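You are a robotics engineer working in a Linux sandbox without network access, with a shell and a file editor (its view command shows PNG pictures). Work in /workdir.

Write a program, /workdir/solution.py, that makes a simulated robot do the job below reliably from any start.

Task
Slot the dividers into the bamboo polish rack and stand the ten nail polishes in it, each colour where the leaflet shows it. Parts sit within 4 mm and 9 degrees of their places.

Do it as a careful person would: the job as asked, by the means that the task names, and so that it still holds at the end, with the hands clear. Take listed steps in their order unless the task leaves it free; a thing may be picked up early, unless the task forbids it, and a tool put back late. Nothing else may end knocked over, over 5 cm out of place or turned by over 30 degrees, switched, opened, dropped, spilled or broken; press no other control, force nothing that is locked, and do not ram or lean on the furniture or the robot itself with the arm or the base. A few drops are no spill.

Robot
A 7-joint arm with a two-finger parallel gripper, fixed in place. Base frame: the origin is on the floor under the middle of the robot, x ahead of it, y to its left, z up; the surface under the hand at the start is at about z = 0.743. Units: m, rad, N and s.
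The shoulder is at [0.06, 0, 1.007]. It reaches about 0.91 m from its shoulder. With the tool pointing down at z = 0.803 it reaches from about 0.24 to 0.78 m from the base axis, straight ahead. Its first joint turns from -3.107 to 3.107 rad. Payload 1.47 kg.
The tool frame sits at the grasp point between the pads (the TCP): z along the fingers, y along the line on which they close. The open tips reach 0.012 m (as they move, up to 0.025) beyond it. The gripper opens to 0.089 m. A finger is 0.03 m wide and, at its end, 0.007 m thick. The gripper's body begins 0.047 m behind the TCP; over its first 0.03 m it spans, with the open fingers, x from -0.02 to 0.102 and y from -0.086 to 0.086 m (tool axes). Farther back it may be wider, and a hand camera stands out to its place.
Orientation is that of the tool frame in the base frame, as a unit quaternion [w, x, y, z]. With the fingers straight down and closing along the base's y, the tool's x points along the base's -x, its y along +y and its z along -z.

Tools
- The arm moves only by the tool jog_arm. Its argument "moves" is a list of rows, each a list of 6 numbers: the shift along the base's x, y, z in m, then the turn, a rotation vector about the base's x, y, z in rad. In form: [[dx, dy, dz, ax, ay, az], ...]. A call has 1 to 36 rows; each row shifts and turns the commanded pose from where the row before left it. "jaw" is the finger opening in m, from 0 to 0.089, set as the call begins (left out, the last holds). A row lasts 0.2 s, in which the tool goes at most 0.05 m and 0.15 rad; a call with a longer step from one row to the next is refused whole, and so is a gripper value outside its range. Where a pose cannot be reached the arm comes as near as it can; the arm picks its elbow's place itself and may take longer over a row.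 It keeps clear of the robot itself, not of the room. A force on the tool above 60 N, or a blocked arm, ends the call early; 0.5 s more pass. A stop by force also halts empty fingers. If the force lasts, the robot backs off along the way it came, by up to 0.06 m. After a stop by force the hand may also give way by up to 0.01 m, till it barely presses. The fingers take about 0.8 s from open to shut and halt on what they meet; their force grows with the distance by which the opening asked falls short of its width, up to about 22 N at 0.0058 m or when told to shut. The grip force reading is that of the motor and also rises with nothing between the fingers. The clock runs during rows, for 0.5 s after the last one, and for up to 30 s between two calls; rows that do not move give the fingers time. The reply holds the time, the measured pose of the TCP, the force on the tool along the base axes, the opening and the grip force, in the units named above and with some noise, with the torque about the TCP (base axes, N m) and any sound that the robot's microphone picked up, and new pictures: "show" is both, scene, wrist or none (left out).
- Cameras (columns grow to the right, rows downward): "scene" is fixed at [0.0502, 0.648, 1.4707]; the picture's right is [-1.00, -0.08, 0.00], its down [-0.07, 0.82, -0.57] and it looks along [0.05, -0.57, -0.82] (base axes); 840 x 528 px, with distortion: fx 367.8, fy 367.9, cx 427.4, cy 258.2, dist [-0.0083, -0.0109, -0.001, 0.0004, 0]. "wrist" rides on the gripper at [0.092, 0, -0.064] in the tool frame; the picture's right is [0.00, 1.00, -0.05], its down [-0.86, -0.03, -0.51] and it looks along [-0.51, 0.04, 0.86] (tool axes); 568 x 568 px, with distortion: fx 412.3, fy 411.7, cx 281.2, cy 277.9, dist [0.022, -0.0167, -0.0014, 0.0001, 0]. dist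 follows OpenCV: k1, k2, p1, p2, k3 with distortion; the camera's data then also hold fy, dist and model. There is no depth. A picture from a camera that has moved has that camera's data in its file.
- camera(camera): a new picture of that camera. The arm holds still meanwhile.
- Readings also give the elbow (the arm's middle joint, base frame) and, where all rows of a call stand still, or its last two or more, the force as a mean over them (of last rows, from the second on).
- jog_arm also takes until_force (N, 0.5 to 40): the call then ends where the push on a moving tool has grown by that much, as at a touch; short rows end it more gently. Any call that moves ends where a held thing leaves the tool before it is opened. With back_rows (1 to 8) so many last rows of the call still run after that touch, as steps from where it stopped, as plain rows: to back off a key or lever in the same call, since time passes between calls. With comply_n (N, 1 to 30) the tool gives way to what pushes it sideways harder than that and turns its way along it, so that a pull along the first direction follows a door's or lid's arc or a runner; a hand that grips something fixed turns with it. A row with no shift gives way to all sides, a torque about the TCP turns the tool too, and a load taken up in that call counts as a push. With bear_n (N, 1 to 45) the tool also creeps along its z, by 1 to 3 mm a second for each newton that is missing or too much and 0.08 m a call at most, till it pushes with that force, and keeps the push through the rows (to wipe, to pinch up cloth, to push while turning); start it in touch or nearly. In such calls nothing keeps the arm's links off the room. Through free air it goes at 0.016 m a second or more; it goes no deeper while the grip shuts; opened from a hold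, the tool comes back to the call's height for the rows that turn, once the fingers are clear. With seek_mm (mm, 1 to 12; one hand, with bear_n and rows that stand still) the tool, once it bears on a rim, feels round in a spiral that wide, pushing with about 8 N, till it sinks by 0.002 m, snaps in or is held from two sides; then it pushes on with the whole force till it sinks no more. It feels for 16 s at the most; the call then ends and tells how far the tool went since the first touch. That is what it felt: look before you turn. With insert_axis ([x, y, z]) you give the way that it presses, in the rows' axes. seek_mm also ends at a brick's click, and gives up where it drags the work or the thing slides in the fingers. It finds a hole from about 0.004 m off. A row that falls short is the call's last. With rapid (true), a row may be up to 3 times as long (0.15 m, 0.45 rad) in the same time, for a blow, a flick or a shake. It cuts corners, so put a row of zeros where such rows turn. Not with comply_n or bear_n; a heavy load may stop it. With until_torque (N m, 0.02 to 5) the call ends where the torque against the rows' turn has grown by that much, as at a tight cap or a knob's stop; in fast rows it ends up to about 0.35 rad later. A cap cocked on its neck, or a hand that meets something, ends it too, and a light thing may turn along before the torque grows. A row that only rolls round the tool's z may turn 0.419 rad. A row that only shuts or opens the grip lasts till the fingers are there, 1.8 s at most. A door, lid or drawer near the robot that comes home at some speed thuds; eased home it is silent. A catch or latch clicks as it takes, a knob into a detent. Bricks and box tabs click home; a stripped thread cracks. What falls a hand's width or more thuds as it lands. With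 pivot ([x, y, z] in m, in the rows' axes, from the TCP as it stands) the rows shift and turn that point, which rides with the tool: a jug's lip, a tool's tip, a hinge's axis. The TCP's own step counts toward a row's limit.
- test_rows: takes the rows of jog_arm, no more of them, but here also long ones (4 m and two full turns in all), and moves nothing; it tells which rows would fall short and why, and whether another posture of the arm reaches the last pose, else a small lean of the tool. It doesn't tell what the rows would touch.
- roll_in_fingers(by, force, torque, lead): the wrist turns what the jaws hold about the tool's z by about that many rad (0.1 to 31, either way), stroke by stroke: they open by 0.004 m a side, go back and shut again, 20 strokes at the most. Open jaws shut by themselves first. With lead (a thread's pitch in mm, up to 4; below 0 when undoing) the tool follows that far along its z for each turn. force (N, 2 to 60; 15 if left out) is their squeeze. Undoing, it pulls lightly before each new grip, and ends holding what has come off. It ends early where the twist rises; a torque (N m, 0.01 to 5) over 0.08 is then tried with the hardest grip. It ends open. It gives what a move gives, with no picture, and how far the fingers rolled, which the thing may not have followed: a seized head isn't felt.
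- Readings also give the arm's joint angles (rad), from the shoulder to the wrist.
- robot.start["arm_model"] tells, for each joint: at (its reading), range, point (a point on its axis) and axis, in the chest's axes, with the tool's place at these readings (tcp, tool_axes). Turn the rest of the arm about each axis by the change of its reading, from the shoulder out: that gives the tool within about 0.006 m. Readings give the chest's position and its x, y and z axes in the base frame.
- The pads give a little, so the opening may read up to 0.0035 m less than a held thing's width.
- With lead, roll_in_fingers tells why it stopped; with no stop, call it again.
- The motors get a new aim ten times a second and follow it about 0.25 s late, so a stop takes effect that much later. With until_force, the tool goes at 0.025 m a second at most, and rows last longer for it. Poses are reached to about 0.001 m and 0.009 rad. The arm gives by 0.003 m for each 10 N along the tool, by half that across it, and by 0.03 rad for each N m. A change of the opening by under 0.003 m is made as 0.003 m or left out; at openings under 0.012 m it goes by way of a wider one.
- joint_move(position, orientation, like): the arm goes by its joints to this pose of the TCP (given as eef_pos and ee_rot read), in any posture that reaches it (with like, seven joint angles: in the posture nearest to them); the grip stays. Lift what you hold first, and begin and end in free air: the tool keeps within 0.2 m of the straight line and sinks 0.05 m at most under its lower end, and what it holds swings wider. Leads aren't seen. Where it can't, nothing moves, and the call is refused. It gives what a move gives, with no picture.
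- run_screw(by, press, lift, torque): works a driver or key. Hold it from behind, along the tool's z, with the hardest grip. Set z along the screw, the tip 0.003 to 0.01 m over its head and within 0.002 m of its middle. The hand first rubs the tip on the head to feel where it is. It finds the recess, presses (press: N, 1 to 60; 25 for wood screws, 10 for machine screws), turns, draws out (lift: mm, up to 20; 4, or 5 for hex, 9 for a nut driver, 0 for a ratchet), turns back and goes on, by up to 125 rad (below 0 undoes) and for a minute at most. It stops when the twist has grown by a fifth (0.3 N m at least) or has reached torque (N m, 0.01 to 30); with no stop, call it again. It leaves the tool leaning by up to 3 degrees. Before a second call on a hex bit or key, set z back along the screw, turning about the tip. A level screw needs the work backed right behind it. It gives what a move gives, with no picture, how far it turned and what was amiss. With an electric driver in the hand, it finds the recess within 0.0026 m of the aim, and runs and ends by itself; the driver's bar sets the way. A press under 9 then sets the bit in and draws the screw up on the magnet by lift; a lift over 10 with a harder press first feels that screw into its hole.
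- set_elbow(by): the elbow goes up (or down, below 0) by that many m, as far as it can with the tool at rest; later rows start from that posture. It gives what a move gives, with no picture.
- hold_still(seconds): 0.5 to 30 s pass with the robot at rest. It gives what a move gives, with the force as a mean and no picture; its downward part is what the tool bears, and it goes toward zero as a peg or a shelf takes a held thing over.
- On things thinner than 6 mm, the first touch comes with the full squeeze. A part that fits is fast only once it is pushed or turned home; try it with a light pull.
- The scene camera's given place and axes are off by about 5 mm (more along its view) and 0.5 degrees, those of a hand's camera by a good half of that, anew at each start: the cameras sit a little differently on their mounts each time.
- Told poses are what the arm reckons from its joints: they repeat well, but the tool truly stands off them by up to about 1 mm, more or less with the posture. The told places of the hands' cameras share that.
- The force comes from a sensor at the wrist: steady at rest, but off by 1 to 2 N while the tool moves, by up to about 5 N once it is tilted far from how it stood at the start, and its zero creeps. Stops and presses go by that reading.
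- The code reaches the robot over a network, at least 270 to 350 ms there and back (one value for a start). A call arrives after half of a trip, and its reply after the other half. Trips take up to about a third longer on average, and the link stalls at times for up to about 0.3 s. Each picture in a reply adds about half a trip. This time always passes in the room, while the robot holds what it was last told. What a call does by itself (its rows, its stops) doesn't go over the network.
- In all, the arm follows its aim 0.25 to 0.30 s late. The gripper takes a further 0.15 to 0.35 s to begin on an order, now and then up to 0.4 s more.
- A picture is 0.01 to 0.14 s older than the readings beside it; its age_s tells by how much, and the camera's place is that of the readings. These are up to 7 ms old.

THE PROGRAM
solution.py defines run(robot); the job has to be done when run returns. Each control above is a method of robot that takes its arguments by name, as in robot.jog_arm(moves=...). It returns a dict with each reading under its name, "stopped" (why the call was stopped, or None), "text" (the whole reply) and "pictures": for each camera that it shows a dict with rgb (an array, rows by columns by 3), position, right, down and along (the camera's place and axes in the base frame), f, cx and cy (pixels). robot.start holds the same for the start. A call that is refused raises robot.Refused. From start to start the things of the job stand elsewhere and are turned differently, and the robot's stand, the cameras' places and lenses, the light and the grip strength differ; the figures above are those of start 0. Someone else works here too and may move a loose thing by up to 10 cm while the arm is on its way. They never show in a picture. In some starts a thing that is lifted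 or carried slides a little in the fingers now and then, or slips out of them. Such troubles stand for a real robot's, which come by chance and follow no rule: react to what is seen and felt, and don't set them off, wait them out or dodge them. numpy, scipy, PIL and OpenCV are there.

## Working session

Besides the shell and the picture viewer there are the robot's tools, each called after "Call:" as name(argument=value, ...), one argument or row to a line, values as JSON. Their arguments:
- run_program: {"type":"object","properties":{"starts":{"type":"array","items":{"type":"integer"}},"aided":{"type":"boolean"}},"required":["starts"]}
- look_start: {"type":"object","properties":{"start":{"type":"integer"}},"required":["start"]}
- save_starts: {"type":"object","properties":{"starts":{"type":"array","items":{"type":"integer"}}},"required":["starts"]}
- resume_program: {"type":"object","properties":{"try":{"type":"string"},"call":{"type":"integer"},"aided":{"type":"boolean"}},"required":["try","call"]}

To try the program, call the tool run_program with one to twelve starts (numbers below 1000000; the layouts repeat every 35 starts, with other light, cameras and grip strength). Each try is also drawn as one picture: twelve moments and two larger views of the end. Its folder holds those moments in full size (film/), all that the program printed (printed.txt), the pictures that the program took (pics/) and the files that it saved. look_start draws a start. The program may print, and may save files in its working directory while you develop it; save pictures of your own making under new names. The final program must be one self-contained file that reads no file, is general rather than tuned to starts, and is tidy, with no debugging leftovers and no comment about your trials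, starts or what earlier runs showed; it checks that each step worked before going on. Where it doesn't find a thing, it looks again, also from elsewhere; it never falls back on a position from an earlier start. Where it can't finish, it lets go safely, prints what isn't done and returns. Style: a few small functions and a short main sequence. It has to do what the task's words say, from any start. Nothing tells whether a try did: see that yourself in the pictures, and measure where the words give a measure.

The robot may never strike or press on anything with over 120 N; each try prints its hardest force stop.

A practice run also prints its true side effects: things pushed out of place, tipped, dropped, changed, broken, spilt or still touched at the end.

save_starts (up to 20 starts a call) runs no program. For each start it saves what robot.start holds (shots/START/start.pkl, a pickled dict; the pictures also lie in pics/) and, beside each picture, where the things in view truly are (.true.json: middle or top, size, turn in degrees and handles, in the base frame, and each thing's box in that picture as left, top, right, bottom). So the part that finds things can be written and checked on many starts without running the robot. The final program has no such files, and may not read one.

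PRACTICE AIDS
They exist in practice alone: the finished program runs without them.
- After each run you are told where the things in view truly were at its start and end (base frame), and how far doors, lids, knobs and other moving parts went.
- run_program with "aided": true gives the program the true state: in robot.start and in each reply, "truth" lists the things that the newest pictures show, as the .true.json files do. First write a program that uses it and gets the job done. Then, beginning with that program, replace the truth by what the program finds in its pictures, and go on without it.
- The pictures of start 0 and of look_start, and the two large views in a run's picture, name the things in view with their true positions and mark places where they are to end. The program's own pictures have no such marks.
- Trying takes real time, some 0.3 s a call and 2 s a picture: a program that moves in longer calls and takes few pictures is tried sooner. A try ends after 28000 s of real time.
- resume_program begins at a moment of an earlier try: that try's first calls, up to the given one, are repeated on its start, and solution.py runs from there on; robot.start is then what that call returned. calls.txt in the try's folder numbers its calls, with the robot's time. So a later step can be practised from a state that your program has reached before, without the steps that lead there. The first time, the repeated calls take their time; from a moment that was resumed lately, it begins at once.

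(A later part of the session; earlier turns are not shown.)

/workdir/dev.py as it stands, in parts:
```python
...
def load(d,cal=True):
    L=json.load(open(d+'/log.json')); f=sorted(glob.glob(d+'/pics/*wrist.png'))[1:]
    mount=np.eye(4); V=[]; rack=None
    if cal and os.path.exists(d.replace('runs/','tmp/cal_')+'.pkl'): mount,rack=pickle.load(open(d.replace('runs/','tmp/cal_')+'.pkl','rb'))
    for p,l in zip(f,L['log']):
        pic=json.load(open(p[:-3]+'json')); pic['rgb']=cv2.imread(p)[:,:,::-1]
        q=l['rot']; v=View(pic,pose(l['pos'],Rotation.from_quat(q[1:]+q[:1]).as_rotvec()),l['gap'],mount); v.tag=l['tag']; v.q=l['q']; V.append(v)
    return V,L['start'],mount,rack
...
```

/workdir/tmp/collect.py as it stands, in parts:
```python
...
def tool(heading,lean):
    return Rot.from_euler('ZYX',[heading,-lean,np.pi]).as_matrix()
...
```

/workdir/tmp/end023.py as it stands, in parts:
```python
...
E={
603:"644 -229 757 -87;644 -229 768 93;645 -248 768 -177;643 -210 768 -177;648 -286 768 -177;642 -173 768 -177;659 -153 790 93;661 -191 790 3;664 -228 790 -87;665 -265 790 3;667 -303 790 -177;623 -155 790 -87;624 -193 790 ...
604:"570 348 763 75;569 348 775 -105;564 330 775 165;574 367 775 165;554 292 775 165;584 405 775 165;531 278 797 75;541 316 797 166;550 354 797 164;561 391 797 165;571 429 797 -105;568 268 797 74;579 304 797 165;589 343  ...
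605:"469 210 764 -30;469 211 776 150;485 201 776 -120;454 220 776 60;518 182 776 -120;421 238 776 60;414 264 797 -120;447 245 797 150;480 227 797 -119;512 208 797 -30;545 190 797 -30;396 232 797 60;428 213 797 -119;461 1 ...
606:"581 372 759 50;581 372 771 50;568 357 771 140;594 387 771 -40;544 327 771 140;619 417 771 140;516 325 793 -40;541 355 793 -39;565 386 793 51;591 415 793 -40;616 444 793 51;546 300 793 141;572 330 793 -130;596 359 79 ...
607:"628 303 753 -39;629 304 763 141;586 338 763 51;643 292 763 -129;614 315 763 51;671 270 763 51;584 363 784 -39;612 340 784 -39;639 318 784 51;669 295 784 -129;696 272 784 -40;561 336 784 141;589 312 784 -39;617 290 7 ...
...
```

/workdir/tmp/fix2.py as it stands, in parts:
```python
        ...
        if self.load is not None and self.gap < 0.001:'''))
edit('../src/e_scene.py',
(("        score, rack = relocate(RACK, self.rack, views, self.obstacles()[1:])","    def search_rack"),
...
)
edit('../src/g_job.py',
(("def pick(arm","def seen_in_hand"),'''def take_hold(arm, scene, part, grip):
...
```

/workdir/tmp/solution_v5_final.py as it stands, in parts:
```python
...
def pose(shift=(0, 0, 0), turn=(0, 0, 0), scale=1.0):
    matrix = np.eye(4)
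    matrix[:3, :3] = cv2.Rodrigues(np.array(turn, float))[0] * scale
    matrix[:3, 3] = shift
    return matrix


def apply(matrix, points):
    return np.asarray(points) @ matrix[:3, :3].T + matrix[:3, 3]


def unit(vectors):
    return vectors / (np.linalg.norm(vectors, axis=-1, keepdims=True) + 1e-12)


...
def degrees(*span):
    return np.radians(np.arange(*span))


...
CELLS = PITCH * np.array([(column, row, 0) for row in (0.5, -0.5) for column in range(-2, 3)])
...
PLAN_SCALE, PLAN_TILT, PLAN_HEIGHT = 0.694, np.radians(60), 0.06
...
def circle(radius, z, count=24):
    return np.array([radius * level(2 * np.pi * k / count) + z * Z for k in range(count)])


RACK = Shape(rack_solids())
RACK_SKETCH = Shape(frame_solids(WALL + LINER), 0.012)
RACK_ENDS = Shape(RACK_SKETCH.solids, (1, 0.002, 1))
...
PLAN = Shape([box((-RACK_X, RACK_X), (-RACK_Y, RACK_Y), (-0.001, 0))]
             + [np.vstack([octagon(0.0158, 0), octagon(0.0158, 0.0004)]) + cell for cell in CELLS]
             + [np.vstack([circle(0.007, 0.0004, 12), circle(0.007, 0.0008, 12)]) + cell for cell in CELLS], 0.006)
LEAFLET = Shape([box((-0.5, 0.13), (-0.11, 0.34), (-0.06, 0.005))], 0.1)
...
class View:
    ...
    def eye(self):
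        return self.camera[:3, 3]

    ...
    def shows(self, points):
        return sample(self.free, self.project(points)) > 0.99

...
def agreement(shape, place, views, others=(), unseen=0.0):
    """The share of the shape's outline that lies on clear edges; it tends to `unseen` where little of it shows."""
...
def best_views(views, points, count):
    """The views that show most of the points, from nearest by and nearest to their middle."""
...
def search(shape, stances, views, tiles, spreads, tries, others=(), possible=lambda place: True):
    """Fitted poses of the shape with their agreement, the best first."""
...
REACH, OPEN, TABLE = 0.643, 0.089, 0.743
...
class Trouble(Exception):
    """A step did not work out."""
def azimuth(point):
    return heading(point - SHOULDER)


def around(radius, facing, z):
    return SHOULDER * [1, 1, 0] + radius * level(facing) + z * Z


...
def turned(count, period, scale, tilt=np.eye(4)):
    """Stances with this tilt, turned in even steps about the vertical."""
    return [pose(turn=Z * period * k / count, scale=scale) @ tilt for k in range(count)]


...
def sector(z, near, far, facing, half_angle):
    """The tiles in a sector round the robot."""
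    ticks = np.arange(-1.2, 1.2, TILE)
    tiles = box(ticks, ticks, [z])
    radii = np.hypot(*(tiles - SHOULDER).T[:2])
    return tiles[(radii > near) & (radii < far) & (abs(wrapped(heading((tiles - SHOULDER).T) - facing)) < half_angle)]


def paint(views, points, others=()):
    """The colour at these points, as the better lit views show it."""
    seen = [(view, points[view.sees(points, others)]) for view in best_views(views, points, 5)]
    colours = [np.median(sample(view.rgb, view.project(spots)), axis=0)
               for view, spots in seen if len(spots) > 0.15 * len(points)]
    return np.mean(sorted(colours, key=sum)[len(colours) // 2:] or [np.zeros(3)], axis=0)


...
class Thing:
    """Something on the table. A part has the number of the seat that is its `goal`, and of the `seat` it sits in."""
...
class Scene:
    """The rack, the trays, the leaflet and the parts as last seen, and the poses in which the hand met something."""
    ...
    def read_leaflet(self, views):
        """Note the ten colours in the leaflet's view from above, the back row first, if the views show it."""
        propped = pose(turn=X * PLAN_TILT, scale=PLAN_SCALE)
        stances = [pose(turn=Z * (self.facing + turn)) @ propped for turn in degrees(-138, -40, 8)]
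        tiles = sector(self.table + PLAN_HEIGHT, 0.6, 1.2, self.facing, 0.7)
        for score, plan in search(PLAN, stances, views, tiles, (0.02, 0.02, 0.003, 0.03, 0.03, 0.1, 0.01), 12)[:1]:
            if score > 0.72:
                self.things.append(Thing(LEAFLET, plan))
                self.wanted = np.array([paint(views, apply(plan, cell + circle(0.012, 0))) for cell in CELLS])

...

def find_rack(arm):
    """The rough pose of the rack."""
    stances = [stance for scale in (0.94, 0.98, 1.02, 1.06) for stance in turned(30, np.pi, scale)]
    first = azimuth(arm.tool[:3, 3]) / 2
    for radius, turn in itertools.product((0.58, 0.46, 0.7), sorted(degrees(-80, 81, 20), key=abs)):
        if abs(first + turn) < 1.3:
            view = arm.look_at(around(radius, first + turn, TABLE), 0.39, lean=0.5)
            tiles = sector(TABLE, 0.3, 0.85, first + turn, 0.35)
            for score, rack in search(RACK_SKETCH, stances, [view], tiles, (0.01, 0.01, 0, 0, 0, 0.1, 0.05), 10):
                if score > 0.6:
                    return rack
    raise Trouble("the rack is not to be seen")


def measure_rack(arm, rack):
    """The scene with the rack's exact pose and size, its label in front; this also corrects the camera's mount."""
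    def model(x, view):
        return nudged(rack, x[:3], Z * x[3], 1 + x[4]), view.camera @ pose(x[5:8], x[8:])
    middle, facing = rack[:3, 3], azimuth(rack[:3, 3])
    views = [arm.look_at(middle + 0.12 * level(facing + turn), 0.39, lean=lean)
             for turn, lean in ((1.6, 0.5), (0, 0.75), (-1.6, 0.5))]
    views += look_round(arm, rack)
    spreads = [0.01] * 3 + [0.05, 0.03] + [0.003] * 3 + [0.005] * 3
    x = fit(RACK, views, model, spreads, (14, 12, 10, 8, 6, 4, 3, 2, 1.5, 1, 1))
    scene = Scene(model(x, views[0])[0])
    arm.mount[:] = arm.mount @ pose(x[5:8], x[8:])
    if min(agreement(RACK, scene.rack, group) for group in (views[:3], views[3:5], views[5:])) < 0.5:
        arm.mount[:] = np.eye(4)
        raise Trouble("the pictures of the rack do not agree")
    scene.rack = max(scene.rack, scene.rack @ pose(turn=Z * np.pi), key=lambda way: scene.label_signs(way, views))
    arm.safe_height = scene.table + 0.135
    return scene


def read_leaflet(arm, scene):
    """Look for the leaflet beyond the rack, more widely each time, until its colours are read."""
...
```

```bash
cd /workdir && cp -r src src_v5 && python3 - <<'EOF'
def sub(path,old,new):
    s=open(path).read(); assert s.count(old)==1,(path,old); open(path,'w').write(s.replace(old,new))
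g='src/g_job.py'
s=open(g).read(); a=s.index('def find_rack'); b=s.index('def measure_rack')
s=s[:a]+'''def glimpse_rack(arm, point):
    """The rough pose of the rack, if a picture aimed at this point shows it."""
    stances = [stance for scale in (0.94, 0.98, 1.02, 1.06) for stance in turned(30, np.pi, scale)]
    view, tiles = arm.look_at(point, 0.39, lean=0.5), sector(TABLE, 0.3, 0.85, azimuth(point), 0.35)
    found = search(RACK_SKETCH, stances, [view], tiles, (0.01, 0.01, 0, 0, 0, 0.1, 0.05), 10)
    return next((rack for score, rack in found if score > 0.55), None)


def find_rack(arm):
    """The rough pose of the rack, borne out by a second picture that is aimed right at it."""
    first = azimuth(arm.tool[:3, 3]) / 2
    turns = [first + turn for turn in sorted(degrees(-80, 81, 20), key=abs) if abs(first + turn) < 1.3]
    for radius, turn in itertools.product((0.58, 0.46, 0.7), turns):
        rack = glimpse_rack(arm, around(radius, turn, TABLE))
        if rack is not None:
            rack = glimpse_rack(arm, rack[:3, 3])
        if rack is not None:
            return rack
    raise Trouble("the rack is not to be seen")


'''+s[b:]
open(g,'w').write(s)
sub(g,'''    if min(agreement(RACK, scene.rack, group) for group in (views[:3], views[3:5], views[5:])) < 0.5:
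''','''    groups = views[:3], views[3:5], views[5:]
    if min(agreement(shape, scene.rack, group) for shape in (RACK, RACK_ENDS) for group in groups) < 0.5:
''')
sub('src/e_scene.py','''        propped = pose(turn=X * PLAN_TILT, scale=PLAN_SCALE)
''','''        def legible(plan):
            near = best_views(views, apply(plan, PLAN.corners), 4)
            return any(unit(view.eye - plan[:3, 3]) @ unit(plan[:3, 2]) > 0.35 for view in near)
        propped, spreads = pose(turn=X * PLAN_TILT, scale=PLAN_SCALE), (0.02, 0.02, 0.003, 0.03, 0.03, 0.1, 0.01)
''')
sub('src/e_scene.py','''tiles, (0.02, 0.02, 0.003, 0.03, 0.03, 0.1, 0.01), 12)[:1]:''','''tiles, spreads, 12, possible=legible)[:1]:''')
EOF
./build.sh final && awk 'length>120' solution.py | wc -l && python3 tmp/leaf.py && cat > tmp/glim.py <<'EOF'
exec(open('/workdir/tmp/meas.py').read().split('for s,t in E.items')[0])
class A:
    def __init__(s,p): s.p=p
    def look_at(s,*a,**k): return view(s.p,np.eye(4))
for s in (606,609,610,613,614):
    F=sorted(glob.glob(f'runs/023_start{s}/pics/*_wrist.png'))[1:]; r=np.array([float(x) for x in E[s].split(';')[0].split()])[:3]/1000; out=[]
    for p in F[:5]:
        j=json.load(open(p[:-4]+'.json')); q=glimpse_rack(A(p),np.array(j['position'])+.39*np.array(j['along']))
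        out.append(None if q is None else round(np.linalg.norm(q[:2,3]-r[:2])*1000))
    print(s,out)
EOF
python3 tmp/glim.py
```

```text
built 1365
0
606 [None, None, 2, 4, 2]
609 [None, None, 3, 9, 4]
610 [None, None, 5, 3, 3]
613 [15, 2, 4, 8, 5]
614 [None, None, 3, 4, 1]
```

View /workdir/tmp/leaf.jpg

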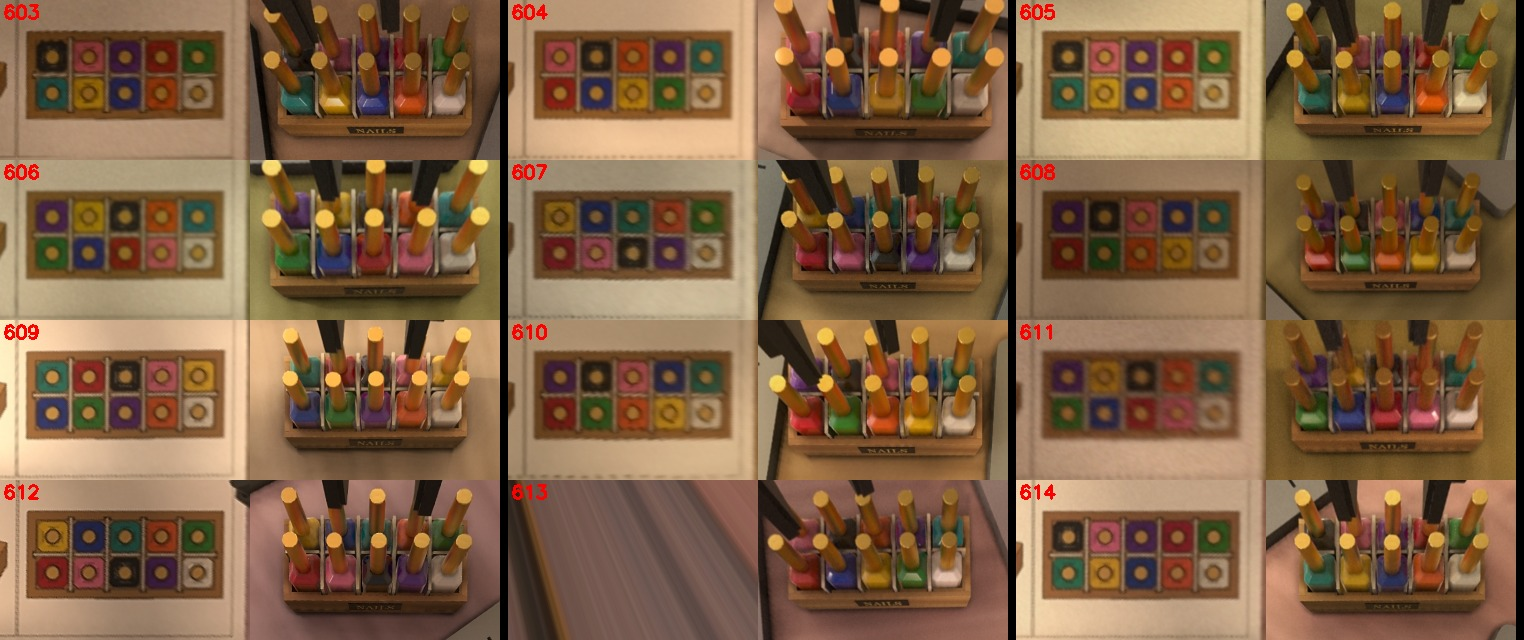

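```bash
cd /workdir && python3 - <<'EOF'
p='src/e_scene.py'; s=open(p).read()
old='''possible=legible)[:1]:
            if score > 0.72:
                self.things.append(Thing(LEAFLET, plan))
                self.wanted = np.array([paint(views, apply(plan, cell + circle(0.012, 0))) for cell in CELLS])
'''
new='''possible=legible):
            if score > 0.72 and legible(plan):
                self.things.append(Thing(LEAFLET, plan))
                self.wanted = np.array([paint(views, apply(plan, cell + circle(0.012, 0))) for cell in CELLS])
                return
'''
assert s.count(old)==1; open(p,'w').write(s.replace(old,new))
EOF
./build.sh final && cat > tmp/leaf3.py <<'EOF'
exec(open('/workdir/tmp/leaf.py').read().split('tiles=[]')[0])
for s in (613,612,606):
    F=sorted(glob.glob(f'runs/023_start{s}/pics/*_wrist.png'))[1:]
    r=[float(x) for x in E[s].split(';')[0].split()]; rack=S.pose(np.array(r[:3])/1000-S.Z*.017,S.Z*np.radians(r[3]))
    for k,p in enumerate(F[:20]):
        sc=S.Scene(rack); v=view(p); v.free[4:-4,4:-4]=1; sc.read_leaflet([v])
        if sc.things:
            P=sc.things[0].pose; print(s,k,P[:3,3].round(3),'score %.2f shown %.2f slant %.2f'%(S.agreement(S.PLAN,P,[v]),v.shows(S.apply(P,S.PLAN.corners)).mean(),S.unit(v.eye-P[:3,3])@S.unit(P[:3,2])))
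EOF
python3 tmp/leaf3.py; diff tmp/solution_v5_final.py solution.py
```

```text
built 1366
613 16 [0.955 0.312 0.79 ] score 0.84 shown 1.00 slant 0.54
613 17 [0.954 0.311 0.79 ] score 0.85 shown 1.00 slant 0.71
613 18 [0.953 0.311 0.79 ] score 0.83 shown 0.79 slant 0.85
612 2 [0.741 0.403 0.795] score 0.81 shown 0.42 slant 0.94
612 7 [0.739 0.4   0.794] score 0.77 shown 1.00 slant 0.96
612 8 [0.734 0.401 0.794] score 0.85 shown 1.00 slant 0.67
612 9 [0.736 0.402 0.793] score 0.82 shown 1.00 slant 0.77
612 14 [0.738 0.4   0.795] score 0.73 shown 1.00 slant 0.96
606 4 [0.739 0.52  0.804] score 0.85 shown 1.00 slant 0.91
606 10 [0.735 0.519 0.803] score 0.87 shown 1.00 slant 0.84
606 11 [0.734 0.52  0.802] score 0.84 shown 0.92 slant 0.90
847c847,850
<         propped = pose(turn=X * PLAN_TILT, scale=PLAN_SCALE)
---
>         def legible(plan):
>             near = best_views(views, apply(plan, PLAN.corners), 4)
>             return any(unit(view.eye - plan[:3, 3]) @ unit(plan[:3, 2]) > 0.35 for view in near)
>         propped, spreads = pose(turn=X * PLAN_TILT, scale=PLAN_SCALE), (0.02, 0.02, 0.003, 0.03, 0.03, 0.1, 0.01)
850,851c853,854
<         for score, plan in search(PLAN, stances, views, tiles, (0.02, 0.02, 0.003, 0.03, 0.03, 0.1, 0.01), 12)[:1]:
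<             if score > 0.72:
---
>         for score, plan in search(PLAN, stances, views, tiles, spreads, 12, possible=legible):
>             if score > 0.72 and legible(plan):
853a857
>                 return
1079,1080c1083,1084
< def find_rack(arm):
<     """The rough pose of the rack."""
---
> def glimpse_rack(arm, point):
>     """The rough pose of the rack, if a picture aimed at this point shows it."""
1081a1086,1092
>     view, tiles = arm.look_at(point, 0.39, lean=0.5), sector(TABLE, 0.3, 0.85, azimuth(point), 0.35)
>     found = search(RACK_SKETCH, stances, [view], tiles, (0.01, 0.01, 0, 0, 0, 0.1, 0.05), 10)
>     return next((rack for score, rack in found if score > 0.55), None)
> 
> 
> def find_rack(arm):
>     """The rough pose of the rack, borne out by a second picture that is aimed right at it."""
1083,1089c1094,1100
<     for radius, turn in itertools.product((0.58, 0.46, 0.7), sorted(degrees(-80, 81, 20), key=abs)):
<         if abs(first + turn) < 1.3:
<             view = arm.look_at(around(radius, first + turn, TABLE), 0.39, lean=0.5)
<             tiles = sector(TABLE, 0.3, 0.85, first + turn, 0.35)
<             for score, rack in search(RACK_SKETCH, stances, [view], tiles, (0.01, 0.01, 0, 0, 0, 0.1, 0.05), 10):
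<                 if score > 0.6:
<                     return rack
---
>     turns = [first + turn for turn in sorted(degrees(-80, 81, 20), key=abs) if abs(first + turn) < 1.3]
>     for radius, turn in itertools.product((0.58, 0.46, 0.7), turns):
>         rack = glimpse_rack(arm, around(radius, turn, TABLE))
>         if rack is not None:
>             rack = glimpse_rack(arm, rack[:3, 3])
>         if rack is not None:
>             return rack
1105c1116,1117
<     if min(agreement(RACK, scene.rack, group) for group in (views[:3], views[3:5], views[5:])) < 0.5:
---
>     groups = views[:3], views[3:5], views[5:]
>     if min(agreement(shape, scene.rack, group) for shape in (RACK, RACK_ENDS) for group in groups) < 0.5:
```

Call:
run_program(
  starts=[615,616,617,618,619,620,621,622,623,624,625,626],
)

```text
start 615: the program ran to its end; ended at 716 s after 415 calls; force stops 0; side effects: none; picture: runs/025_start615/film.png
truly, at the start (base frame, m): bamboo polish rack middle [0.733, -0.009, 0.759], turned -7.0 degrees; long divider middle [0.749, -0.24, 0.764], turned 103.0 degrees; short divider middle [0.674, 0.274, 0.764], turned 98.0 degrees; short divider middle [0.727, 0.281, 0.764], turned 98.0 degrees; short divider middle [0.69, 0.157, 0.764], turned 98.0 degrees; short divider middle [0.743, 0.164, 0.764], turned 98.0 degrees; purple nail polish middle [0.524, 0.187, 0.798], turned -124.0 degrees; yellow nail polish middle [0.596, -0.233, 0.798], turned -67.0 degrees; black nail polish middle [0.56, 0.118, 0.798], turned -139.0 degrees; orange nail polish middle [0.591, 0.25, 0.798], turned 152.0 degrees; teal nail polish middle [0.693, -0.314, 0.798], turned -167.0 degrees; green nail polish middle [0.528, 0.292, 0.798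], turned 62.0 degrees; blue nail polish middle [0.55, -0.181, 0.798], turned -167.0 degrees; red nail polish middle [0.675, -0.242, 0.798], turned -73.0 degrees; pink nail polish middle [0.544, -0.365, 0.782], turned 162.0 degrees; white nail polish middle [0.61, 0.143, 0.798], turned 84.0 degrees
truly, at the end (base frame, m): bamboo polish rack middle [0.733, -0.009, 0.759], turned -7.0 degrees; long divider middle [0.732, -0.009, 0.771], turned 173.0 degrees; short divider middle [0.713, -0.006, 0.771], turned 83.0 degrees; short divider middle [0.791, -0.016, 0.771], turned 83.0 degrees; short divider middle [0.674, -0.002, 0.771], turned 84.0 degrees; short divider middle [0.752, -0.011, 0.771], turned 83.0 degrees; purple nail polish middle [0.658, 0.02, 0.793], turned 174.0 degrees; yellow nail polish middle [0.697, 0.015, 0.793], turned -7.0 degrees; black nail polish middle [0.735, 0.011, 0.793], turned 174.0 degrees; orange nail polish middle [0.774, 0.006, 0.793], turned 84.0 degrees; teal nail polish middle [0.813, 0.002, 0.793], turned -96.0 degrees; green nail polish middle [0.653, -0.02, 0.793], turned -7.0 degrees; blue nail polish middle [0.691, -0.023, 0.793], turned 173.0 degrees; red nail polish middle [0.731, -0.029, 0.793], turned -97.0 degrees; pink nail polish middle [0.769, -0.033, 0.793], turned 174.0 degrees; white nail polish middle [0.808, -0.038, 0.793], turned -6.0 degrees
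The dividers and the polishes sit in the rack as the leaflet shows.

start 616: the program ran to its end; ended at 869 s after 491 calls; force stops 0; side effects: none; picture: runs/025_start616/film.png
truly, at the start (base frame, m): bamboo polish rack middle [0.497, 0.428, 0.764], turned 27.0 degrees; long divider middle [0.692, 0.272, 0.768], turned 124.0 degrees; short divider middle [0.309, 0.665, 0.768], turned 126.0 degrees; short divider middle [0.348, 0.693, 0.768], turned 126.0 degrees; short divider middle [0.371, 0.578, 0.768], turned 126.0 degrees; short divider middle [0.411, 0.606, 0.768], turned 126.0 degrees; purple nail polish middle [0.723, 0.156, 0.8], turned -117.0 degrees; yellow nail polish middle [0.306, 0.533, 0.8], turned -82.0 degrees; black nail polish middle [0.543, 0.069, 0.785], turned -73.0 degrees; orange nail polish middle [0.687, 0.063, 0.785], turned 100.0 degrees; teal nail polish middle [0.24, 0.49, 0.8], turned -118.0 degrees; green nail polish middle [0.186, 0.612, 0.8], turned 69.0 degrees; blue nail polish middle [0.529, 0.234, 0.8], turned 26.0 degrees; red nail polish middle [0.277, 0.607, 0.8], turned -30.0 degrees; pink nail polish middle [0.644, 0.011, 0.785], turned -44.0 degrees; white nail polish middle [0.214, 0.535, 0.8], turned 60.0 degrees
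truly, at the end (base frame, m): bamboo polish rack middle [0.497, 0.428, 0.763], turned 27.0 degrees; long divider middle [0.497, 0.429, 0.774], turned -153.0 degrees; short divider middle [0.545, 0.453, 0.774], turned -63.0 degrees; short divider middle [0.481, 0.421, 0.774], turned 117.0 degrees; short divider middle [0.513, 0.437, 0.774], turned 117.0 degrees; short divider middle [0.449, 0.404, 0.774], turned 117.0 degrees; purple nail polish middle [0.425, 0.413, 0.795], turned -63.0 degrees; yellow nail polish middle [0.458, 0.428, 0.795], turned -63.0 degrees; black nail polish middle [0.49, 0.445, 0.795], turned -62.0 degrees; orange nail polish middle [0.521, 0.461, 0.795], turned 117.0 degrees; teal nail polish middle [0.552, 0.477, 0.795], turned -153.0 degrees; green nail polish middle [0.442, 0.38, 0.795], turned 27.0 degrees; blue nail polish middle [0.474, 0.397, 0.795], turned 117.0 degrees; red nail polish middle [0.506, 0.413, 0.795], turned -63.0 degrees; pink nail polish middle [0.538, 0.43, 0.795], turned 27.0 degrees; white nail polish middle [0.57, 0.445, 0.795], turned 27.0 degrees
The dividers and the polishes sit in the rack as the leaflet shows.

start 617: the program ran to its end; ended at 738 s after 419 calls; force stops 0; side effects: none; picture: runs/025_start617/film.png
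truly, at the start (base frame, m): bamboo polish rack middle [0.484, 0.311, 0.749], turned -153.0 degrees; long divider middle [0.732, 0.219, 0.754], turned 120.0 degrees; short divider middle [0.311, 0.58, 0.754], turned 129.0 degrees; short divider middle [0.351, 0.613, 0.754], turned 129.0 degrees; short divider middle [0.382, 0.494, 0.754], turned 129.0 degrees; short divider middle [0.422, 0.526, 0.754], turned 129.0 degrees; yellow nail polish middle [0.661, 0.16, 0.787], turned -38.0 degrees; blue nail polish middle [0.667, 0.248, 0.787], turned -129.0 degrees; teal nail polish middle [0.792, 0.185, 0.787], turned 178.0 degrees; orange nail polish middle [0.256, 0.571, 0.787], turned -50.0 degrees; green nail polish middle [0.263, 0.442, 0.787], turned -34.0 degrees; red nail polish middle [0.187, 0.492, 0.787], turned 142.0 degrees; pink nail polish middle [0.687, -0.026, 0.772], turned 37.0 degrees; black nail polish middle [0.57, 0.036, 0.772], turned 178.0 degrees; purple nail polish middle [0.491, 0.503, 0.772], turned 138.0 degrees; white nail polish middle [0.325, 0.389, 0.787], turned 95.0 degrees
truly, at the end (base frame, m): bamboo polish rack middle [0.485, 0.311, 0.749], turned -153.0 degrees; long divider middle [0.485, 0.31, 0.76], turned -153.0 degrees; short divider middle [0.469, 0.302, 0.76], turned 117.0 degrees; short divider middle [0.535, 0.336, 0.76], turned 117.0 degrees; short divider middle [0.436, 0.285, 0.76], turned 117.0 degrees; short divider middle [0.502, 0.319, 0.76], turned 117.0 degrees; yellow nail polish middle [0.561, 0.328, 0.782], turned -63.0 degrees; blue nail polish middle [0.527, 0.311, 0.782], turned -153.0 degrees; teal nail polish middle [0.494, 0.294, 0.782], turned -154.0 degrees; orange nail polish middle [0.461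, 0.276, 0.782], turned -63.0 degrees; green nail polish middle [0.428, 0.26, 0.782], turned -64.0 degrees; red nail polish middle [0.544, 0.361, 0.782], turned 120.0 degrees; pink nail polish middle [0.51, 0.344, 0.782], turned 117.0 degrees; black nail polish middle [0.478, 0.327, 0.782], turned -153.0 degrees; purple nail polish middle [0.444, 0.31, 0.782], turned 27.0 degrees; white nail polish middle [0.411, 0.293, 0.782], turned 116.0 degrees
The dividers and the polishes sit in the rack as the leaflet shows.

start 618: the program ran to its end; ended at 712 s after 413 calls; force stops 0; side effects: none; picture: runs/025_start618/film.png
truly, at the start (base frame, m): bamboo polish rack middle [0.466, 0.325, 0.766], turned -70.0 degrees; long divider middle [0.696, 0.214, 0.771], turned 145.0 degrees; short divider middle [0.31, 0.582, 0.771], turned 126.0 degrees; short divider middle [0.351, 0.611, 0.771], turned 126.0 degrees; short divider middle [0.374, 0.493, 0.771], turned 126.0 degrees; short divider middle [0.415, 0.522, 0.771], turned 126.0 degrees; purple nail polish middle [0.635, 0.056, 0.803], turned -163.0 degrees; teal nail polish middle [0.238, 0.477, 0.803], turned -91.0 degrees; red nail polish middle [0.621, 0.148, 0.803], turned 53.0 degrees; pink nail polish middle [0.617, -0.023, 0.788], turned 174.0 degrees; yellow nail polish middle [0.533, 0.127, 0.803], turned 121.0 degrees; orange nail polish middle [0.271, 0.384, 0.803], turned -74.0 degrees; black nail polish middle [0.576, 0.1, 0.803], turned -52.0 degrees; blue nail polish middle [0.286, 0.538, 0.803], turned 80.0 degrees; green nail polish middle [0.205, 0.522, 0.803], turned -139.0 degrees; white nail polish middle [0.332, 0.472, 0.803], turned -126.0 degrees
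truly, at the end (base frame, m): bamboo polish rack middle [0.469, 0.325, 0.766], turned -69.0 degrees; long divider middle [0.469, 0.325, 0.777], turned -69.0 degrees; short divider middle [0.463, 0.342, 0.777], turned -159.0 degrees; short divider middle [0.488, 0.275, 0.777], turned -160.0 degrees; short divider middle [0.476, 0.308, 0.777], turned 21.0 degrees; short divider middle [0.45, 0.377, 0.777], turned 21.0 degrees; purple nail polish middle [0.461, 0.4, 0.798], turned -69.0 degrees; teal nail polish middle [0.474, 0.367, 0.798], turned -159.0 degrees; red nail polish middle [0.488, 0.331, 0.798], turned 110.0 degrees; pink nail polish middle [0.5, 0.297, 0.798], turned -159.0 degrees; yellow nail polish middle [0.513, 0.263, 0.798], turned -160.0 degrees; orange nail polish middle [0.426, 0.387, 0.798], turned -69.0 degrees; black nail polish middle [0.439, 0.353, 0.798], turned 21.0 degrees; blue nail polish middle [0.453, 0.319, 0.798], turned 22.0 degrees; green nail polish middle [0.466, 0.285, 0.798], turned -69.0 degrees; white nail polish middle [0.479, 0.251, 0.798], turned -160.0 degrees
The dividers and the polishes sit in the rack as the leaflet shows.

start 619: the program ran to its end; ended at 736 s after 413 calls; force stops 0; side effects: none; picture: runs/025_start619/film.png
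truly, at the start (base frame, m): bamboo polish rack middle [0.578, 0.219, 0.765], turned 54.0 degrees; long divider middle [0.813, 0.158, 0.77], turned 151.0 degrees; short divider middle [0.432, 0.513, 0.77], turned 134.0 degrees; short divider middle [0.467, 0.547, 0.77], turned 134.0 degrees; short divider middle [0.506, 0.437, 0.77], turned 134.0 degrees; short divider middle [0.541, 0.471, 0.77], turned 134.0 degrees; pink nail polish middle [0.766, -0.106, 0.786], turned 143.0 degrees; black nail polish middle [0.757, 0.087, 0.801], turned 155.0 degrees; orange nail polish middle [0.306, 0.441, 0.801], turned 78.0 degrees; purple nail polish middle [0.464, 0.397, 0.801], turned -92.0 degrees; teal nail polish middle [0.37, 0.471, 0.801], turned -53.0 degrees; red nail polish middle [0.369, 0.377, 0.801], turned 32.0 degrees; blue nail polish middle [0.69, -0.029, 0.786], turned -161.0 degrees; yellow nail polish middle [0.714, 0.048, 0.801], turned -31.0 degrees; green nail polish middle [0.812, 0.213, 0.801], turned 19.0 degrees; white nail polish middle [0.44, 0.318, 0.801], turned -79.0 degrees
truly, at the end (base frame, m): bamboo polish rack middle [0.579, 0.22, 0.765], turned 54.0 degrees; long divider middle [0.578, 0.22, 0.776], turned -126.0 degrees; short divider middle [0.589, 0.234, 0.776], turned 144.0 degrees; short divider middle [0.547, 0.177, 0.776], turned 143.0 degrees; short divider middle [0.61, 0.263, 0.776], turned -36.0 degrees; short divider middle [0.568, 0.206, 0.776], turned -36.0 degrees; pink nail polish middle [0.522, 0.173, 0.796], turned 143.0 degrees; black nail polish middle [0.543, 0.203, 0.796], turned 143.0 degrees; orange nail polish middle [0.564, 0.23, 0.796], turned 54.0 degrees; purple nail polish middle [0.585, 0.259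, 0.796], turned -127.0 degrees; teal nail polish middle [0.607, 0.288, 0.796], turned -37.0 degrees; red nail polish middle [0.551, 0.153, 0.796], turned -36.0 degrees; blue nail polish middle [0.571, 0.181, 0.796], turned -126.0 degrees; yellow nail polish middle [0.591, 0.21, 0.796], turned -36.0 degrees; green nail polish middle [0.613, 0.239, 0.796], turned 54.0 degrees; white nail polish middle [0.635, 0.266, 0.796], turned -125.0 degrees
The dividers and the polishes sit in the rack as the leaflet shows.

start 620: the program ran to its end; ended at 966 s after 531 calls; force stops 0; side effects: none; picture: runs/025_start620/film.png
truly, at the start (base frame, m): bamboo polish rack middle [0.474, 0.309, 0.764], turned 74.0 degrees; long divider middle [0.694, 0.248, 0.769], turned 153.0 degrees; short divider middle [0.311, 0.582, 0.769], turned -55.0 degrees; short divider middle [0.354, 0.612, 0.769], turned 125.0 degrees; short divider middle [0.378, 0.488, 0.769], turned 125.0 degrees; short divider middle [0.421, 0.518, 0.769], turned 125.0 degrees; yellow nail polish middle [0.324, 0.397, 0.803], turned 157.0 degrees; blue nail polish middle [0.789, -0.003, 0.763], turned 61.0 degrees; teal nail polish middle [0.689, 0.088, 0.803], turned 91.0 degrees; orange nail polish middle [0.513, 0.072, 0.787], turned 162.0 degrees; green nail polish middle [0.274, 0.359, 0.803], turned 130.0 degrees; red nail polish middle [0.258, 0.543, 0.803], turned 154.0 degrees; pink nail polish middle [0.56, 0.133, 0.803], turned -7.0 degrees; black nail polish middle [0.255, 0.467, 0.803], turned 79.0 degrees; purple nail polish middle [0.613, 0.125, 0.803], turned -103.0 degrees; white nail polish middle [0.164, 0.521, 0.803], turned -59.0 degrees
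truly, at the end (base frame, m): bamboo polish rack middle [0.474, 0.31, 0.764], turned 74.0 degrees; long divider middle [0.474, 0.31, 0.776], turned -106.0 degrees; short divider middle [0.479, 0.329, 0.776], turned 164.0 degrees; short divider middle [0.49, 0.366, 0.776], turned -16.0 degrees; short divider middle [0.469, 0.292, 0.776], turned -16.0 degrees; short divider middle [0.458, 0.255, 0.776], turned -16.0 degrees; yellow nail polish middle [0.434, 0.242, 0.798], turned 164.0 degrees; blue nail polish middle [0.445, 0.279, 0.798], turned 73.0 degrees; teal nail polish middle [0.455, 0.315, 0.798], turned 163.0 degrees; orange nail polish middle [0.466, 0.352, 0.798], turned 164.0 degrees; green nail polish middle [0.477, 0.389, 0.798], turned 165.0 degrees; red nail polish middle [0.471, 0.23, 0.798], turned 74.0 degrees; pink nail polish middle [0.482, 0.268, 0.798], turned -16.0 degrees; black nail polish middle [0.493, 0.305, 0.798], turned 77.0 degrees; purple nail polish middle [0.503, 0.342, 0.798], turned -17.0 degrees; white nail polish middle [0.513, 0.378, 0.798], turned -106.0 degrees
The dividers and the polishes sit in the rack as the leaflet shows.

start 621: the program ran to its end; ended at 759 s after 424 calls; force stops 0; side effects: none; picture: runs/025_start621/film.png
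truly, at the start (base frame, m): bamboo polish rack middle [0.545, 0.315, 0.754], turned 19.0 degrees; long divider middle [0.78, 0.194, 0.759], turned 118.0 degrees; short divider middle [0.384, 0.594, 0.759], turned 134.0 degrees; short divider middle [0.422, 0.631, 0.759], turned 134.0 degrees; short divider middle [0.464, 0.51, 0.759], turned 134.0 degrees; short divider middle [0.502, 0.547, 0.759], turned 134.0 degrees; pink nail polish middle [0.634, -0.034, 0.777], turned -175.0 degrees; black nail polish middle [0.648, 0.102, 0.793], turned 111.0 degrees; teal nail polish middle [0.38, 0.474, 0.793], turned -24.0 degrees; red nail polish middle [0.28, 0.518, 0.793], turned 66.0 degrees; orange nail polish middle [0.604, 0.033, 0.777], turned -99.0 degrees; yellow nail polish middle [0.317, 0.437, 0.793], turned 51.0 degrees; purple nail polish middle [0.38, 0.372, 0.793], turned -27.0 degrees; blue nail polish middle [0.592, 0.091, 0.777], turned 126.0 degrees; green nail polish middle [0.395, 0.537, 0.793], turned 153.0 degrees; white nail polish middle [0.638, 0.195, 0.793], turned 140.0 degrees
truly, at the end (base frame, m): bamboo polish rack middle [0.546, 0.315, 0.754], turned 19.0 degrees; long divider middle [0.546, 0.315, 0.766], turned 19.0 degrees; short divider middle [0.601, 0.334, 0.766], turned -71.0 degrees; short divider middle [0.565, 0.322, 0.766], turned -71.0 degrees; short divider middle [0.492, 0.296, 0.766], turned -71.0 degrees; short divider middle [0.528, 0.309, 0.766], turned -71.0 degrees; pink nail polish middle [0.467, 0.308, 0.788], turned -161.0 degrees; black nail polish middle [0.504, 0.321, 0.788], turned 109.0 degrees; teal nail polish middle [0.54, 0.333, 0.788], turned -71.0 degrees; red nail polish middle [0.576, 0.346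, 0.788], turned 18.0 degrees; orange nail polish middle [0.614, 0.359, 0.788], turned -71.0 degrees; yellow nail polish middle [0.479, 0.272, 0.788], turned 109.0 degrees; purple nail polish middle [0.516, 0.285, 0.788], turned -70.0 degrees; blue nail polish middle [0.553, 0.298, 0.788], turned -161.0 degrees; green nail polish middle [0.589, 0.309, 0.788], turned 107.0 degrees; white nail polish middle [0.626, 0.322, 0.788], turned -162.0 degrees
The dividers and the polishes sit in the rack as the leaflet shows.

start 622: the program ran to its end; ended at 762 s after 437 calls; force stops 0; side effects: none; picture: runs/025_start622/film.png
truly, at the start (base frame, m): bamboo polish rack middle [0.567, 0.309, 0.753], turned -47.0 degrees; long divider middle [0.811, 0.195, 0.758], turned 132.0 degrees; short divider middle [0.426, 0.581, 0.758], turned 126.0 degrees; short divider middle [0.468, 0.611, 0.758], turned 126.0 degrees; short divider middle [0.494, 0.489, 0.758], turned 126.0 degrees; short divider middle [0.535, 0.52, 0.758], turned 126.0 degrees; pink nail polish middle [0.663, -0.076, 0.751], turned 39.0 degrees; black nail polish middle [0.789, 0.131, 0.791], turned 105.0 degrees; teal nail polish middle [0.457, 0.434, 0.791], turned -5.0 degrees; red nail polish middle [0.384, 0.568, 0.791], turned -46.0 degrees; orange nail polish middle [0.66, 0.037, 0.775], turned 152.0 degrees; yellow nail polish middle [0.305, 0.491, 0.791], turned 113.0 degrees; purple nail polish middle [0.648, 0.133, 0.791], turned -178.0 degrees; blue nail polish middle [0.393, 0.501, 0.791], turned -93.0 degrees; green nail polish middle [0.704, 0.156, 0.791], turned 35.0 degrees; white nail polish middle [0.288, 0.407, 0.775], turned 96.0 degrees
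truly, at the end (base frame, m): bamboo polish rack middle [0.567, 0.309, 0.753], turned -47.0 degrees; long divider middle [0.568, 0.309, 0.764], turned 133.0 degrees; short divider middle [0.581, 0.295, 0.764], turned 43.0 degrees; short divider middle [0.53, 0.351, 0.764], turned -137.0 degrees; short divider middle [0.606, 0.267, 0.764], turned 42.0 degrees; short divider middle [0.555, 0.323, 0.764], turned 43.0 degrees; pink nail polish middle [0.53, 0.379, 0.786], turned 42.0 degrees; black nail polish middle [0.556, 0.35, 0.786], turned 42.0 degrees; teal nail polish middle [0.582, 0.322, 0.786], turned -48.0 degrees; red nail polish middle [0.607, 0.295, 0.786], turned -137.0 degrees; orange nail polish middle [0.634, 0.266, 0.786], turned 132.0 degrees; yellow nail polish middle [0.503, 0.352, 0.786], turned 133.0 degrees; purple nail polish middle [0.529, 0.325, 0.786], turned -139.0 degrees; blue nail polish middle [0.554, 0.297, 0.786], turned -138.0 degrees; green nail polish middle [0.58, 0.269, 0.786], turned -47.0 degrees; white nail polish middle [0.605, 0.24, 0.786], turned 43.0 degrees
The dividers and the polishes sit in the rack as the leaflet shows.

start 623: the program ran to its end; ended at 778 s after 424 calls; force stops 0; side effects: none; picture: runs/025_start623/film.png
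truly, at the start (base frame, m): bamboo polish rack middle [0.511, -0.164, 0.753], turned -91.0 degrees; long divider middle [0.545, -0.394, 0.758], turned 89.0 degrees; short divider middle [0.554, 0.139, 0.758], turned 91.0 degrees; short divider middle [0.603, 0.139, 0.758], turned 90.0 degrees; short divider middle [0.555, 0.033, 0.758], turned 90.0 degrees; short divider middle [0.603, 0.033, 0.758], turned 90.0 degrees; pink nail polish middle [0.307, -0.514, 0.774], turned -171.0 degrees; black nail polish middle [0.447, 0.142, 0.789], turned -25.0 degrees; orange nail polish middle [0.41, -0.547, 0.774], turned 91.0 degrees; purple nail polish middle [0.459, 0.048, 0.789], turned 179.0 degrees; teal nail polish middle [0.496, -0.489, 0.789], turned 104.0 degrees; red nail polish middle [0.58, -0.43, 0.789], turned -72.0 degrees; blue nail polish middle [0.354, -0.361, 0.774], turned -24.0 degrees; yellow nail polish middle [0.44, -0.002, 0.789], turned 63.0 degrees; green nail polish middle [0.424, 0.102, 0.789], turned 116.0 degrees; white nail polish middle [0.49, 0.108, 0.789], turned 104.0 degrees
truly, at the end (base frame, m): bamboo polish rack middle [0.511, -0.164, 0.753], turned -91.0 degrees; long divider middle [0.511, -0.163, 0.764], turned 89.0 degrees; short divider middle [0.512, -0.11, 0.764], turned -1.0 degrees; short divider middle [0.511, -0.181, 0.764], turned 179.0 degrees; short divider middle [0.511, -0.146, 0.764], turned -1.0 degrees; short divider middle [0.51, -0.217, 0.764], turned -1.0 degrees; pink nail polish middle [0.53, -0.093, 0.784], turned 179.0 degrees; black nail polish middle [0.529, -0.127, 0.784], turned -91.0 degrees; orange nail polish middle [0.529, -0.164, 0.784], turned 90.0 degrees; purple nail polish middle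 [0.528, -0.198, 0.784], turned 88.0 degrees; teal nail polish middle [0.526, -0.234, 0.784], turned 89.0 degrees; red nail polish middle [0.496, -0.093, 0.784], turned -91.0 degrees; blue nail polish middle [0.494, -0.128, 0.784], turned -90.0 degrees; yellow nail polish middle [0.494, -0.163, 0.784], turned 89.0 degrees; green nail polish middle [0.493, -0.198, 0.784], turned -1.0 degrees; white nail polish middle [0.493, -0.234, 0.784], turned 89.0 degrees
The dividers and the polishes sit in the rack as the leaflet shows.

start 624: the program ran to its end; ended at 732 s after 413 calls; force stops 0; side effects: none; picture: runs/025_start624/film.png
truly, at the start (base frame, m): bamboo polish rack middle [0.552, -0.175, 0.75], turned 93.0 degrees; long divider middle [0.588, -0.439, 0.755], turned 97.0 degrees; short divider middle [0.588, 0.141, 0.755], turned 103.0 degrees; short divider middle [0.637, 0.152, 0.755], turned 103.0 degrees; short divider middle [0.613, 0.033, 0.755], turned 103.0 degrees; short divider middle [0.662, 0.044, 0.755], turned 103.0 degrees; teal nail polish middle [0.564, -0.533, 0.787], turned -33.0 degrees; red nail polish middle [0.483, -0.36, 0.787], turned 44.0 degrees; black nail polish middle [0.46, 0.031, 0.787], turned 11.0 degrees; pink nail polish middle [0.365, -0.555, 0.772], turned -93.0 degrees; yellow nail polish middle [0.529, -0.46, 0.787], turned 25.0 degrees; blue nail polish middle [0.561, 0.019, 0.787], turned 151.0 degrees; green nail polish middle [0.499, -0.019, 0.787], turned -50.0 degrees; purple nail polish middle [0.531, 0.109, 0.787], turned -30.0 degrees; orange nail polish middle [0.461, -0.506, 0.787], turned 144.0 degrees; white nail polish middle [0.464, 0.119, 0.787], turned 113.0 degrees
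truly, at the end (base frame, m): bamboo polish rack middle [0.552, -0.176, 0.75], turned 93.0 degrees; long divider middle [0.552, -0.176, 0.761], turned 93.0 degrees; short divider middle [0.551, -0.158, 0.761], turned -177.0 degrees; short divider middle [0.549, -0.121, 0.761], turned -177.0 degrees; short divider middle [0.553, -0.195, 0.761], turned -177.0 degrees; short divider middle [0.555, -0.232, 0.761], turned -177.0 degrees; teal nail polish middle [0.537, -0.251, 0.782], turned -88.0 degrees; red nail polish middle [0.535, -0.214, 0.782], turned 95.0 degrees; black nail polish middle [0.534, -0.178, 0.782], turned -87.0 degrees; pink nail polish middle [0.531, -0.14, 0.782], turned -86.0 degrees; yellow nail polish middle [0.529, -0.103, 0.782], turned 2.0 degrees; blue nail polish middle [0.575, -0.25, 0.782], turned -177.0 degrees; green nail polish middle [0.572, -0.213, 0.782], turned -85.0 degrees; purple nail polish middle [0.57, -0.175, 0.782], turned -87.0 degrees; orange nail polish middle [0.568, -0.138, 0.782], turned 93.0 degrees; white nail polish middle [0.567, -0.101, 0.782], turned 93.0 degrees
The dividers and the polishes sit in the rack as the leaflet shows.

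start 625: the program ran to its end; ended at 738 s after 419 calls; force stops 0; side effects: none; picture: runs/025_start625/film.png
truly, at the start (base frame, m): bamboo polish rack middle [0.504, 0.295, 0.749], turned 38.0 degrees; long divider middle [0.693, 0.165, 0.754], turned 135.0 degrees; short divider middle [0.33, 0.536, 0.754], turned 116.0 degrees; short divider middle [0.378, 0.56, 0.754], turned 116.0 degrees; short divider middle [0.382, 0.432, 0.754], turned 116.0 degrees; short divider middle [0.429, 0.456, 0.754], turned 116.0 degrees; purple nail polish middle [0.586, 0.151, 0.788], turned -128.0 degrees; teal nail polish middle [0.253, 0.363, 0.788], turned 146.0 degrees; red nail polish middle [0.507, 0.124, 0.788], turned -19.0 degrees; pink nail polish middle [0.613, -0.061, 0.772], turned 91.0 degrees; yellow nail polish middle [0.201, 0.464, 0.788], turned -18.0 degrees; orange nail polish middle [0.676, -0.017, 0.788], turned -98.0 degrees; black nail polish middle [0.252, 0.445, 0.788], turned 30.0 degrees; blue nail polish middle [0.552, 0.058, 0.788], turned -133.0 degrees; green nail polish middle [0.291, 0.486, 0.788], turned -158.0 degrees; white nail polish middle [0.356, 0.4, 0.788], turned 55.0 degrees
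truly, at the end (base frame, m): bamboo polish rack middle [0.505, 0.296, 0.749], turned 38.0 degrees; long divider middle [0.505, 0.297, 0.761], turned -143.0 degrees; short divider middle [0.52, 0.309, 0.761], turned 128.0 degrees; short divider middle [0.551, 0.332, 0.761], turned -52.0 degrees; short divider middle [0.49, 0.285, 0.761], turned -52.0 degrees; short divider middle [0.458, 0.262, 0.761], turned -52.0 degrees; purple nail polish middle [0.432, 0.265, 0.783], turned -142.0 degrees; teal nail polish middle [0.463, 0.289, 0.783], turned 128.0 degrees; red nail polish middle [0.493, 0.312, 0.783], turned 37.0 degrees; pink nail polish middle [0.523, 0.336, 0.783], turned 127.0 degrees; yellow nail polish middle [0.554, 0.359, 0.783], turned -52.0 degrees; orange nail polish middle [0.455, 0.235, 0.783], turned -143.0 degrees; black nail polish middle [0.485, 0.257, 0.783], turned 37.0 degrees; blue nail polish middle [0.516, 0.282, 0.783], turned -142.0 degrees; green nail polish middle [0.547, 0.305, 0.783], turned -141.0 degrees; white nail polish middle [0.578, 0.328, 0.783], turned -52.0 degrees
The dividers and the polishes sit in the rack as the leaflet shows.

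start 626: the program ran to its end; ended at 910 s after 516 calls; force stops 0; side effects: none; picture: runs/025_start626/film.png
truly, at the start (base frame, m): bamboo polish rack middle [0.529, 0.195, 0.759], turned -55.0 degrees; long divider middle [0.763, 0.111, 0.764], turned 144.0 degrees; short divider middle [0.361, 0.449, 0.764], turned 134.0 degrees; short divider middle [0.396, 0.483, 0.764], turned 134.0 degrees; short divider middle [0.435, 0.372, 0.764], turned 134.0 degrees; short divider middle [0.47, 0.405, 0.764], turned 134.0 degrees; yellow nail polish middle [0.33, 0.372, 0.795], turned 78.0 degrees; blue nail polish middle [0.814, 0.024, 0.795], turned 134.0 degrees; teal nail polish middle [0.438, 0.186, 0.757], turned 122.0 degrees; orange nail polish middle [0.68, 0.062, 0.795], turned 7.0 degrees; green nail polish middle [0.564, -0.05, 0.757], turned -122.0 degrees; red nail polish middle [0.252, 0.359, 0.795], turned 127.0 degrees; pink nail polish middle [0.691, -0.119, 0.78], turned -73.0 degrees; black nail polish middle [0.627, -0.086, 0.757], turned -29.0 degrees; purple nail polish middle [0.289, 0.315, 0.795], turned 139.0 degrees; white nail polish middle [0.604, 0.363, 0.757], turned 179.0 degrees
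truly, at the end (base frame, m): bamboo polish rack middle [0.53, 0.195, 0.759], turned -54.0 degrees; long divider middle [0.53, 0.196, 0.77], turned 126.0 degrees; short divider middle [0.562, 0.152, 0.77], turned 36.0 degrees; short divider middle [0.52, 0.21, 0.77], turned -144.0 degrees; short divider middle [0.541, 0.181, 0.77], turned 36.0 degrees; short divider middle [0.499, 0.239, 0.77], turned 36.0 degrees; yellow nail polish middle [0.503, 0.264, 0.79], turned 35.0 degrees; blue nail polish middle [0.524, 0.235, 0.79], turned -143.0 degrees; teal nail polish middle [0.544, 0.206, 0.79], turned -54.0 degrees; orange nail polish middle [0.565, 0.177, 0.79], turned 35.0 degrees; green nail polish middle [0.586, 0.149, 0.79], turned 36.0 degrees; red nail polish middle [0.474, 0.244, 0.79], turned 125.0 degrees; pink nail polish middle [0.495, 0.215, 0.79], turned -54.0 degrees; black nail polish middle [0.515, 0.186, 0.79], turned 125.0 degrees; purple nail polish middle [0.537, 0.156, 0.79], turned 125.0 degrees; white nail polish middle [0.558, 0.128, 0.79], turned 125.0 degrees
The dividers and the polishes sit in the rack as the leaflet shows.
```

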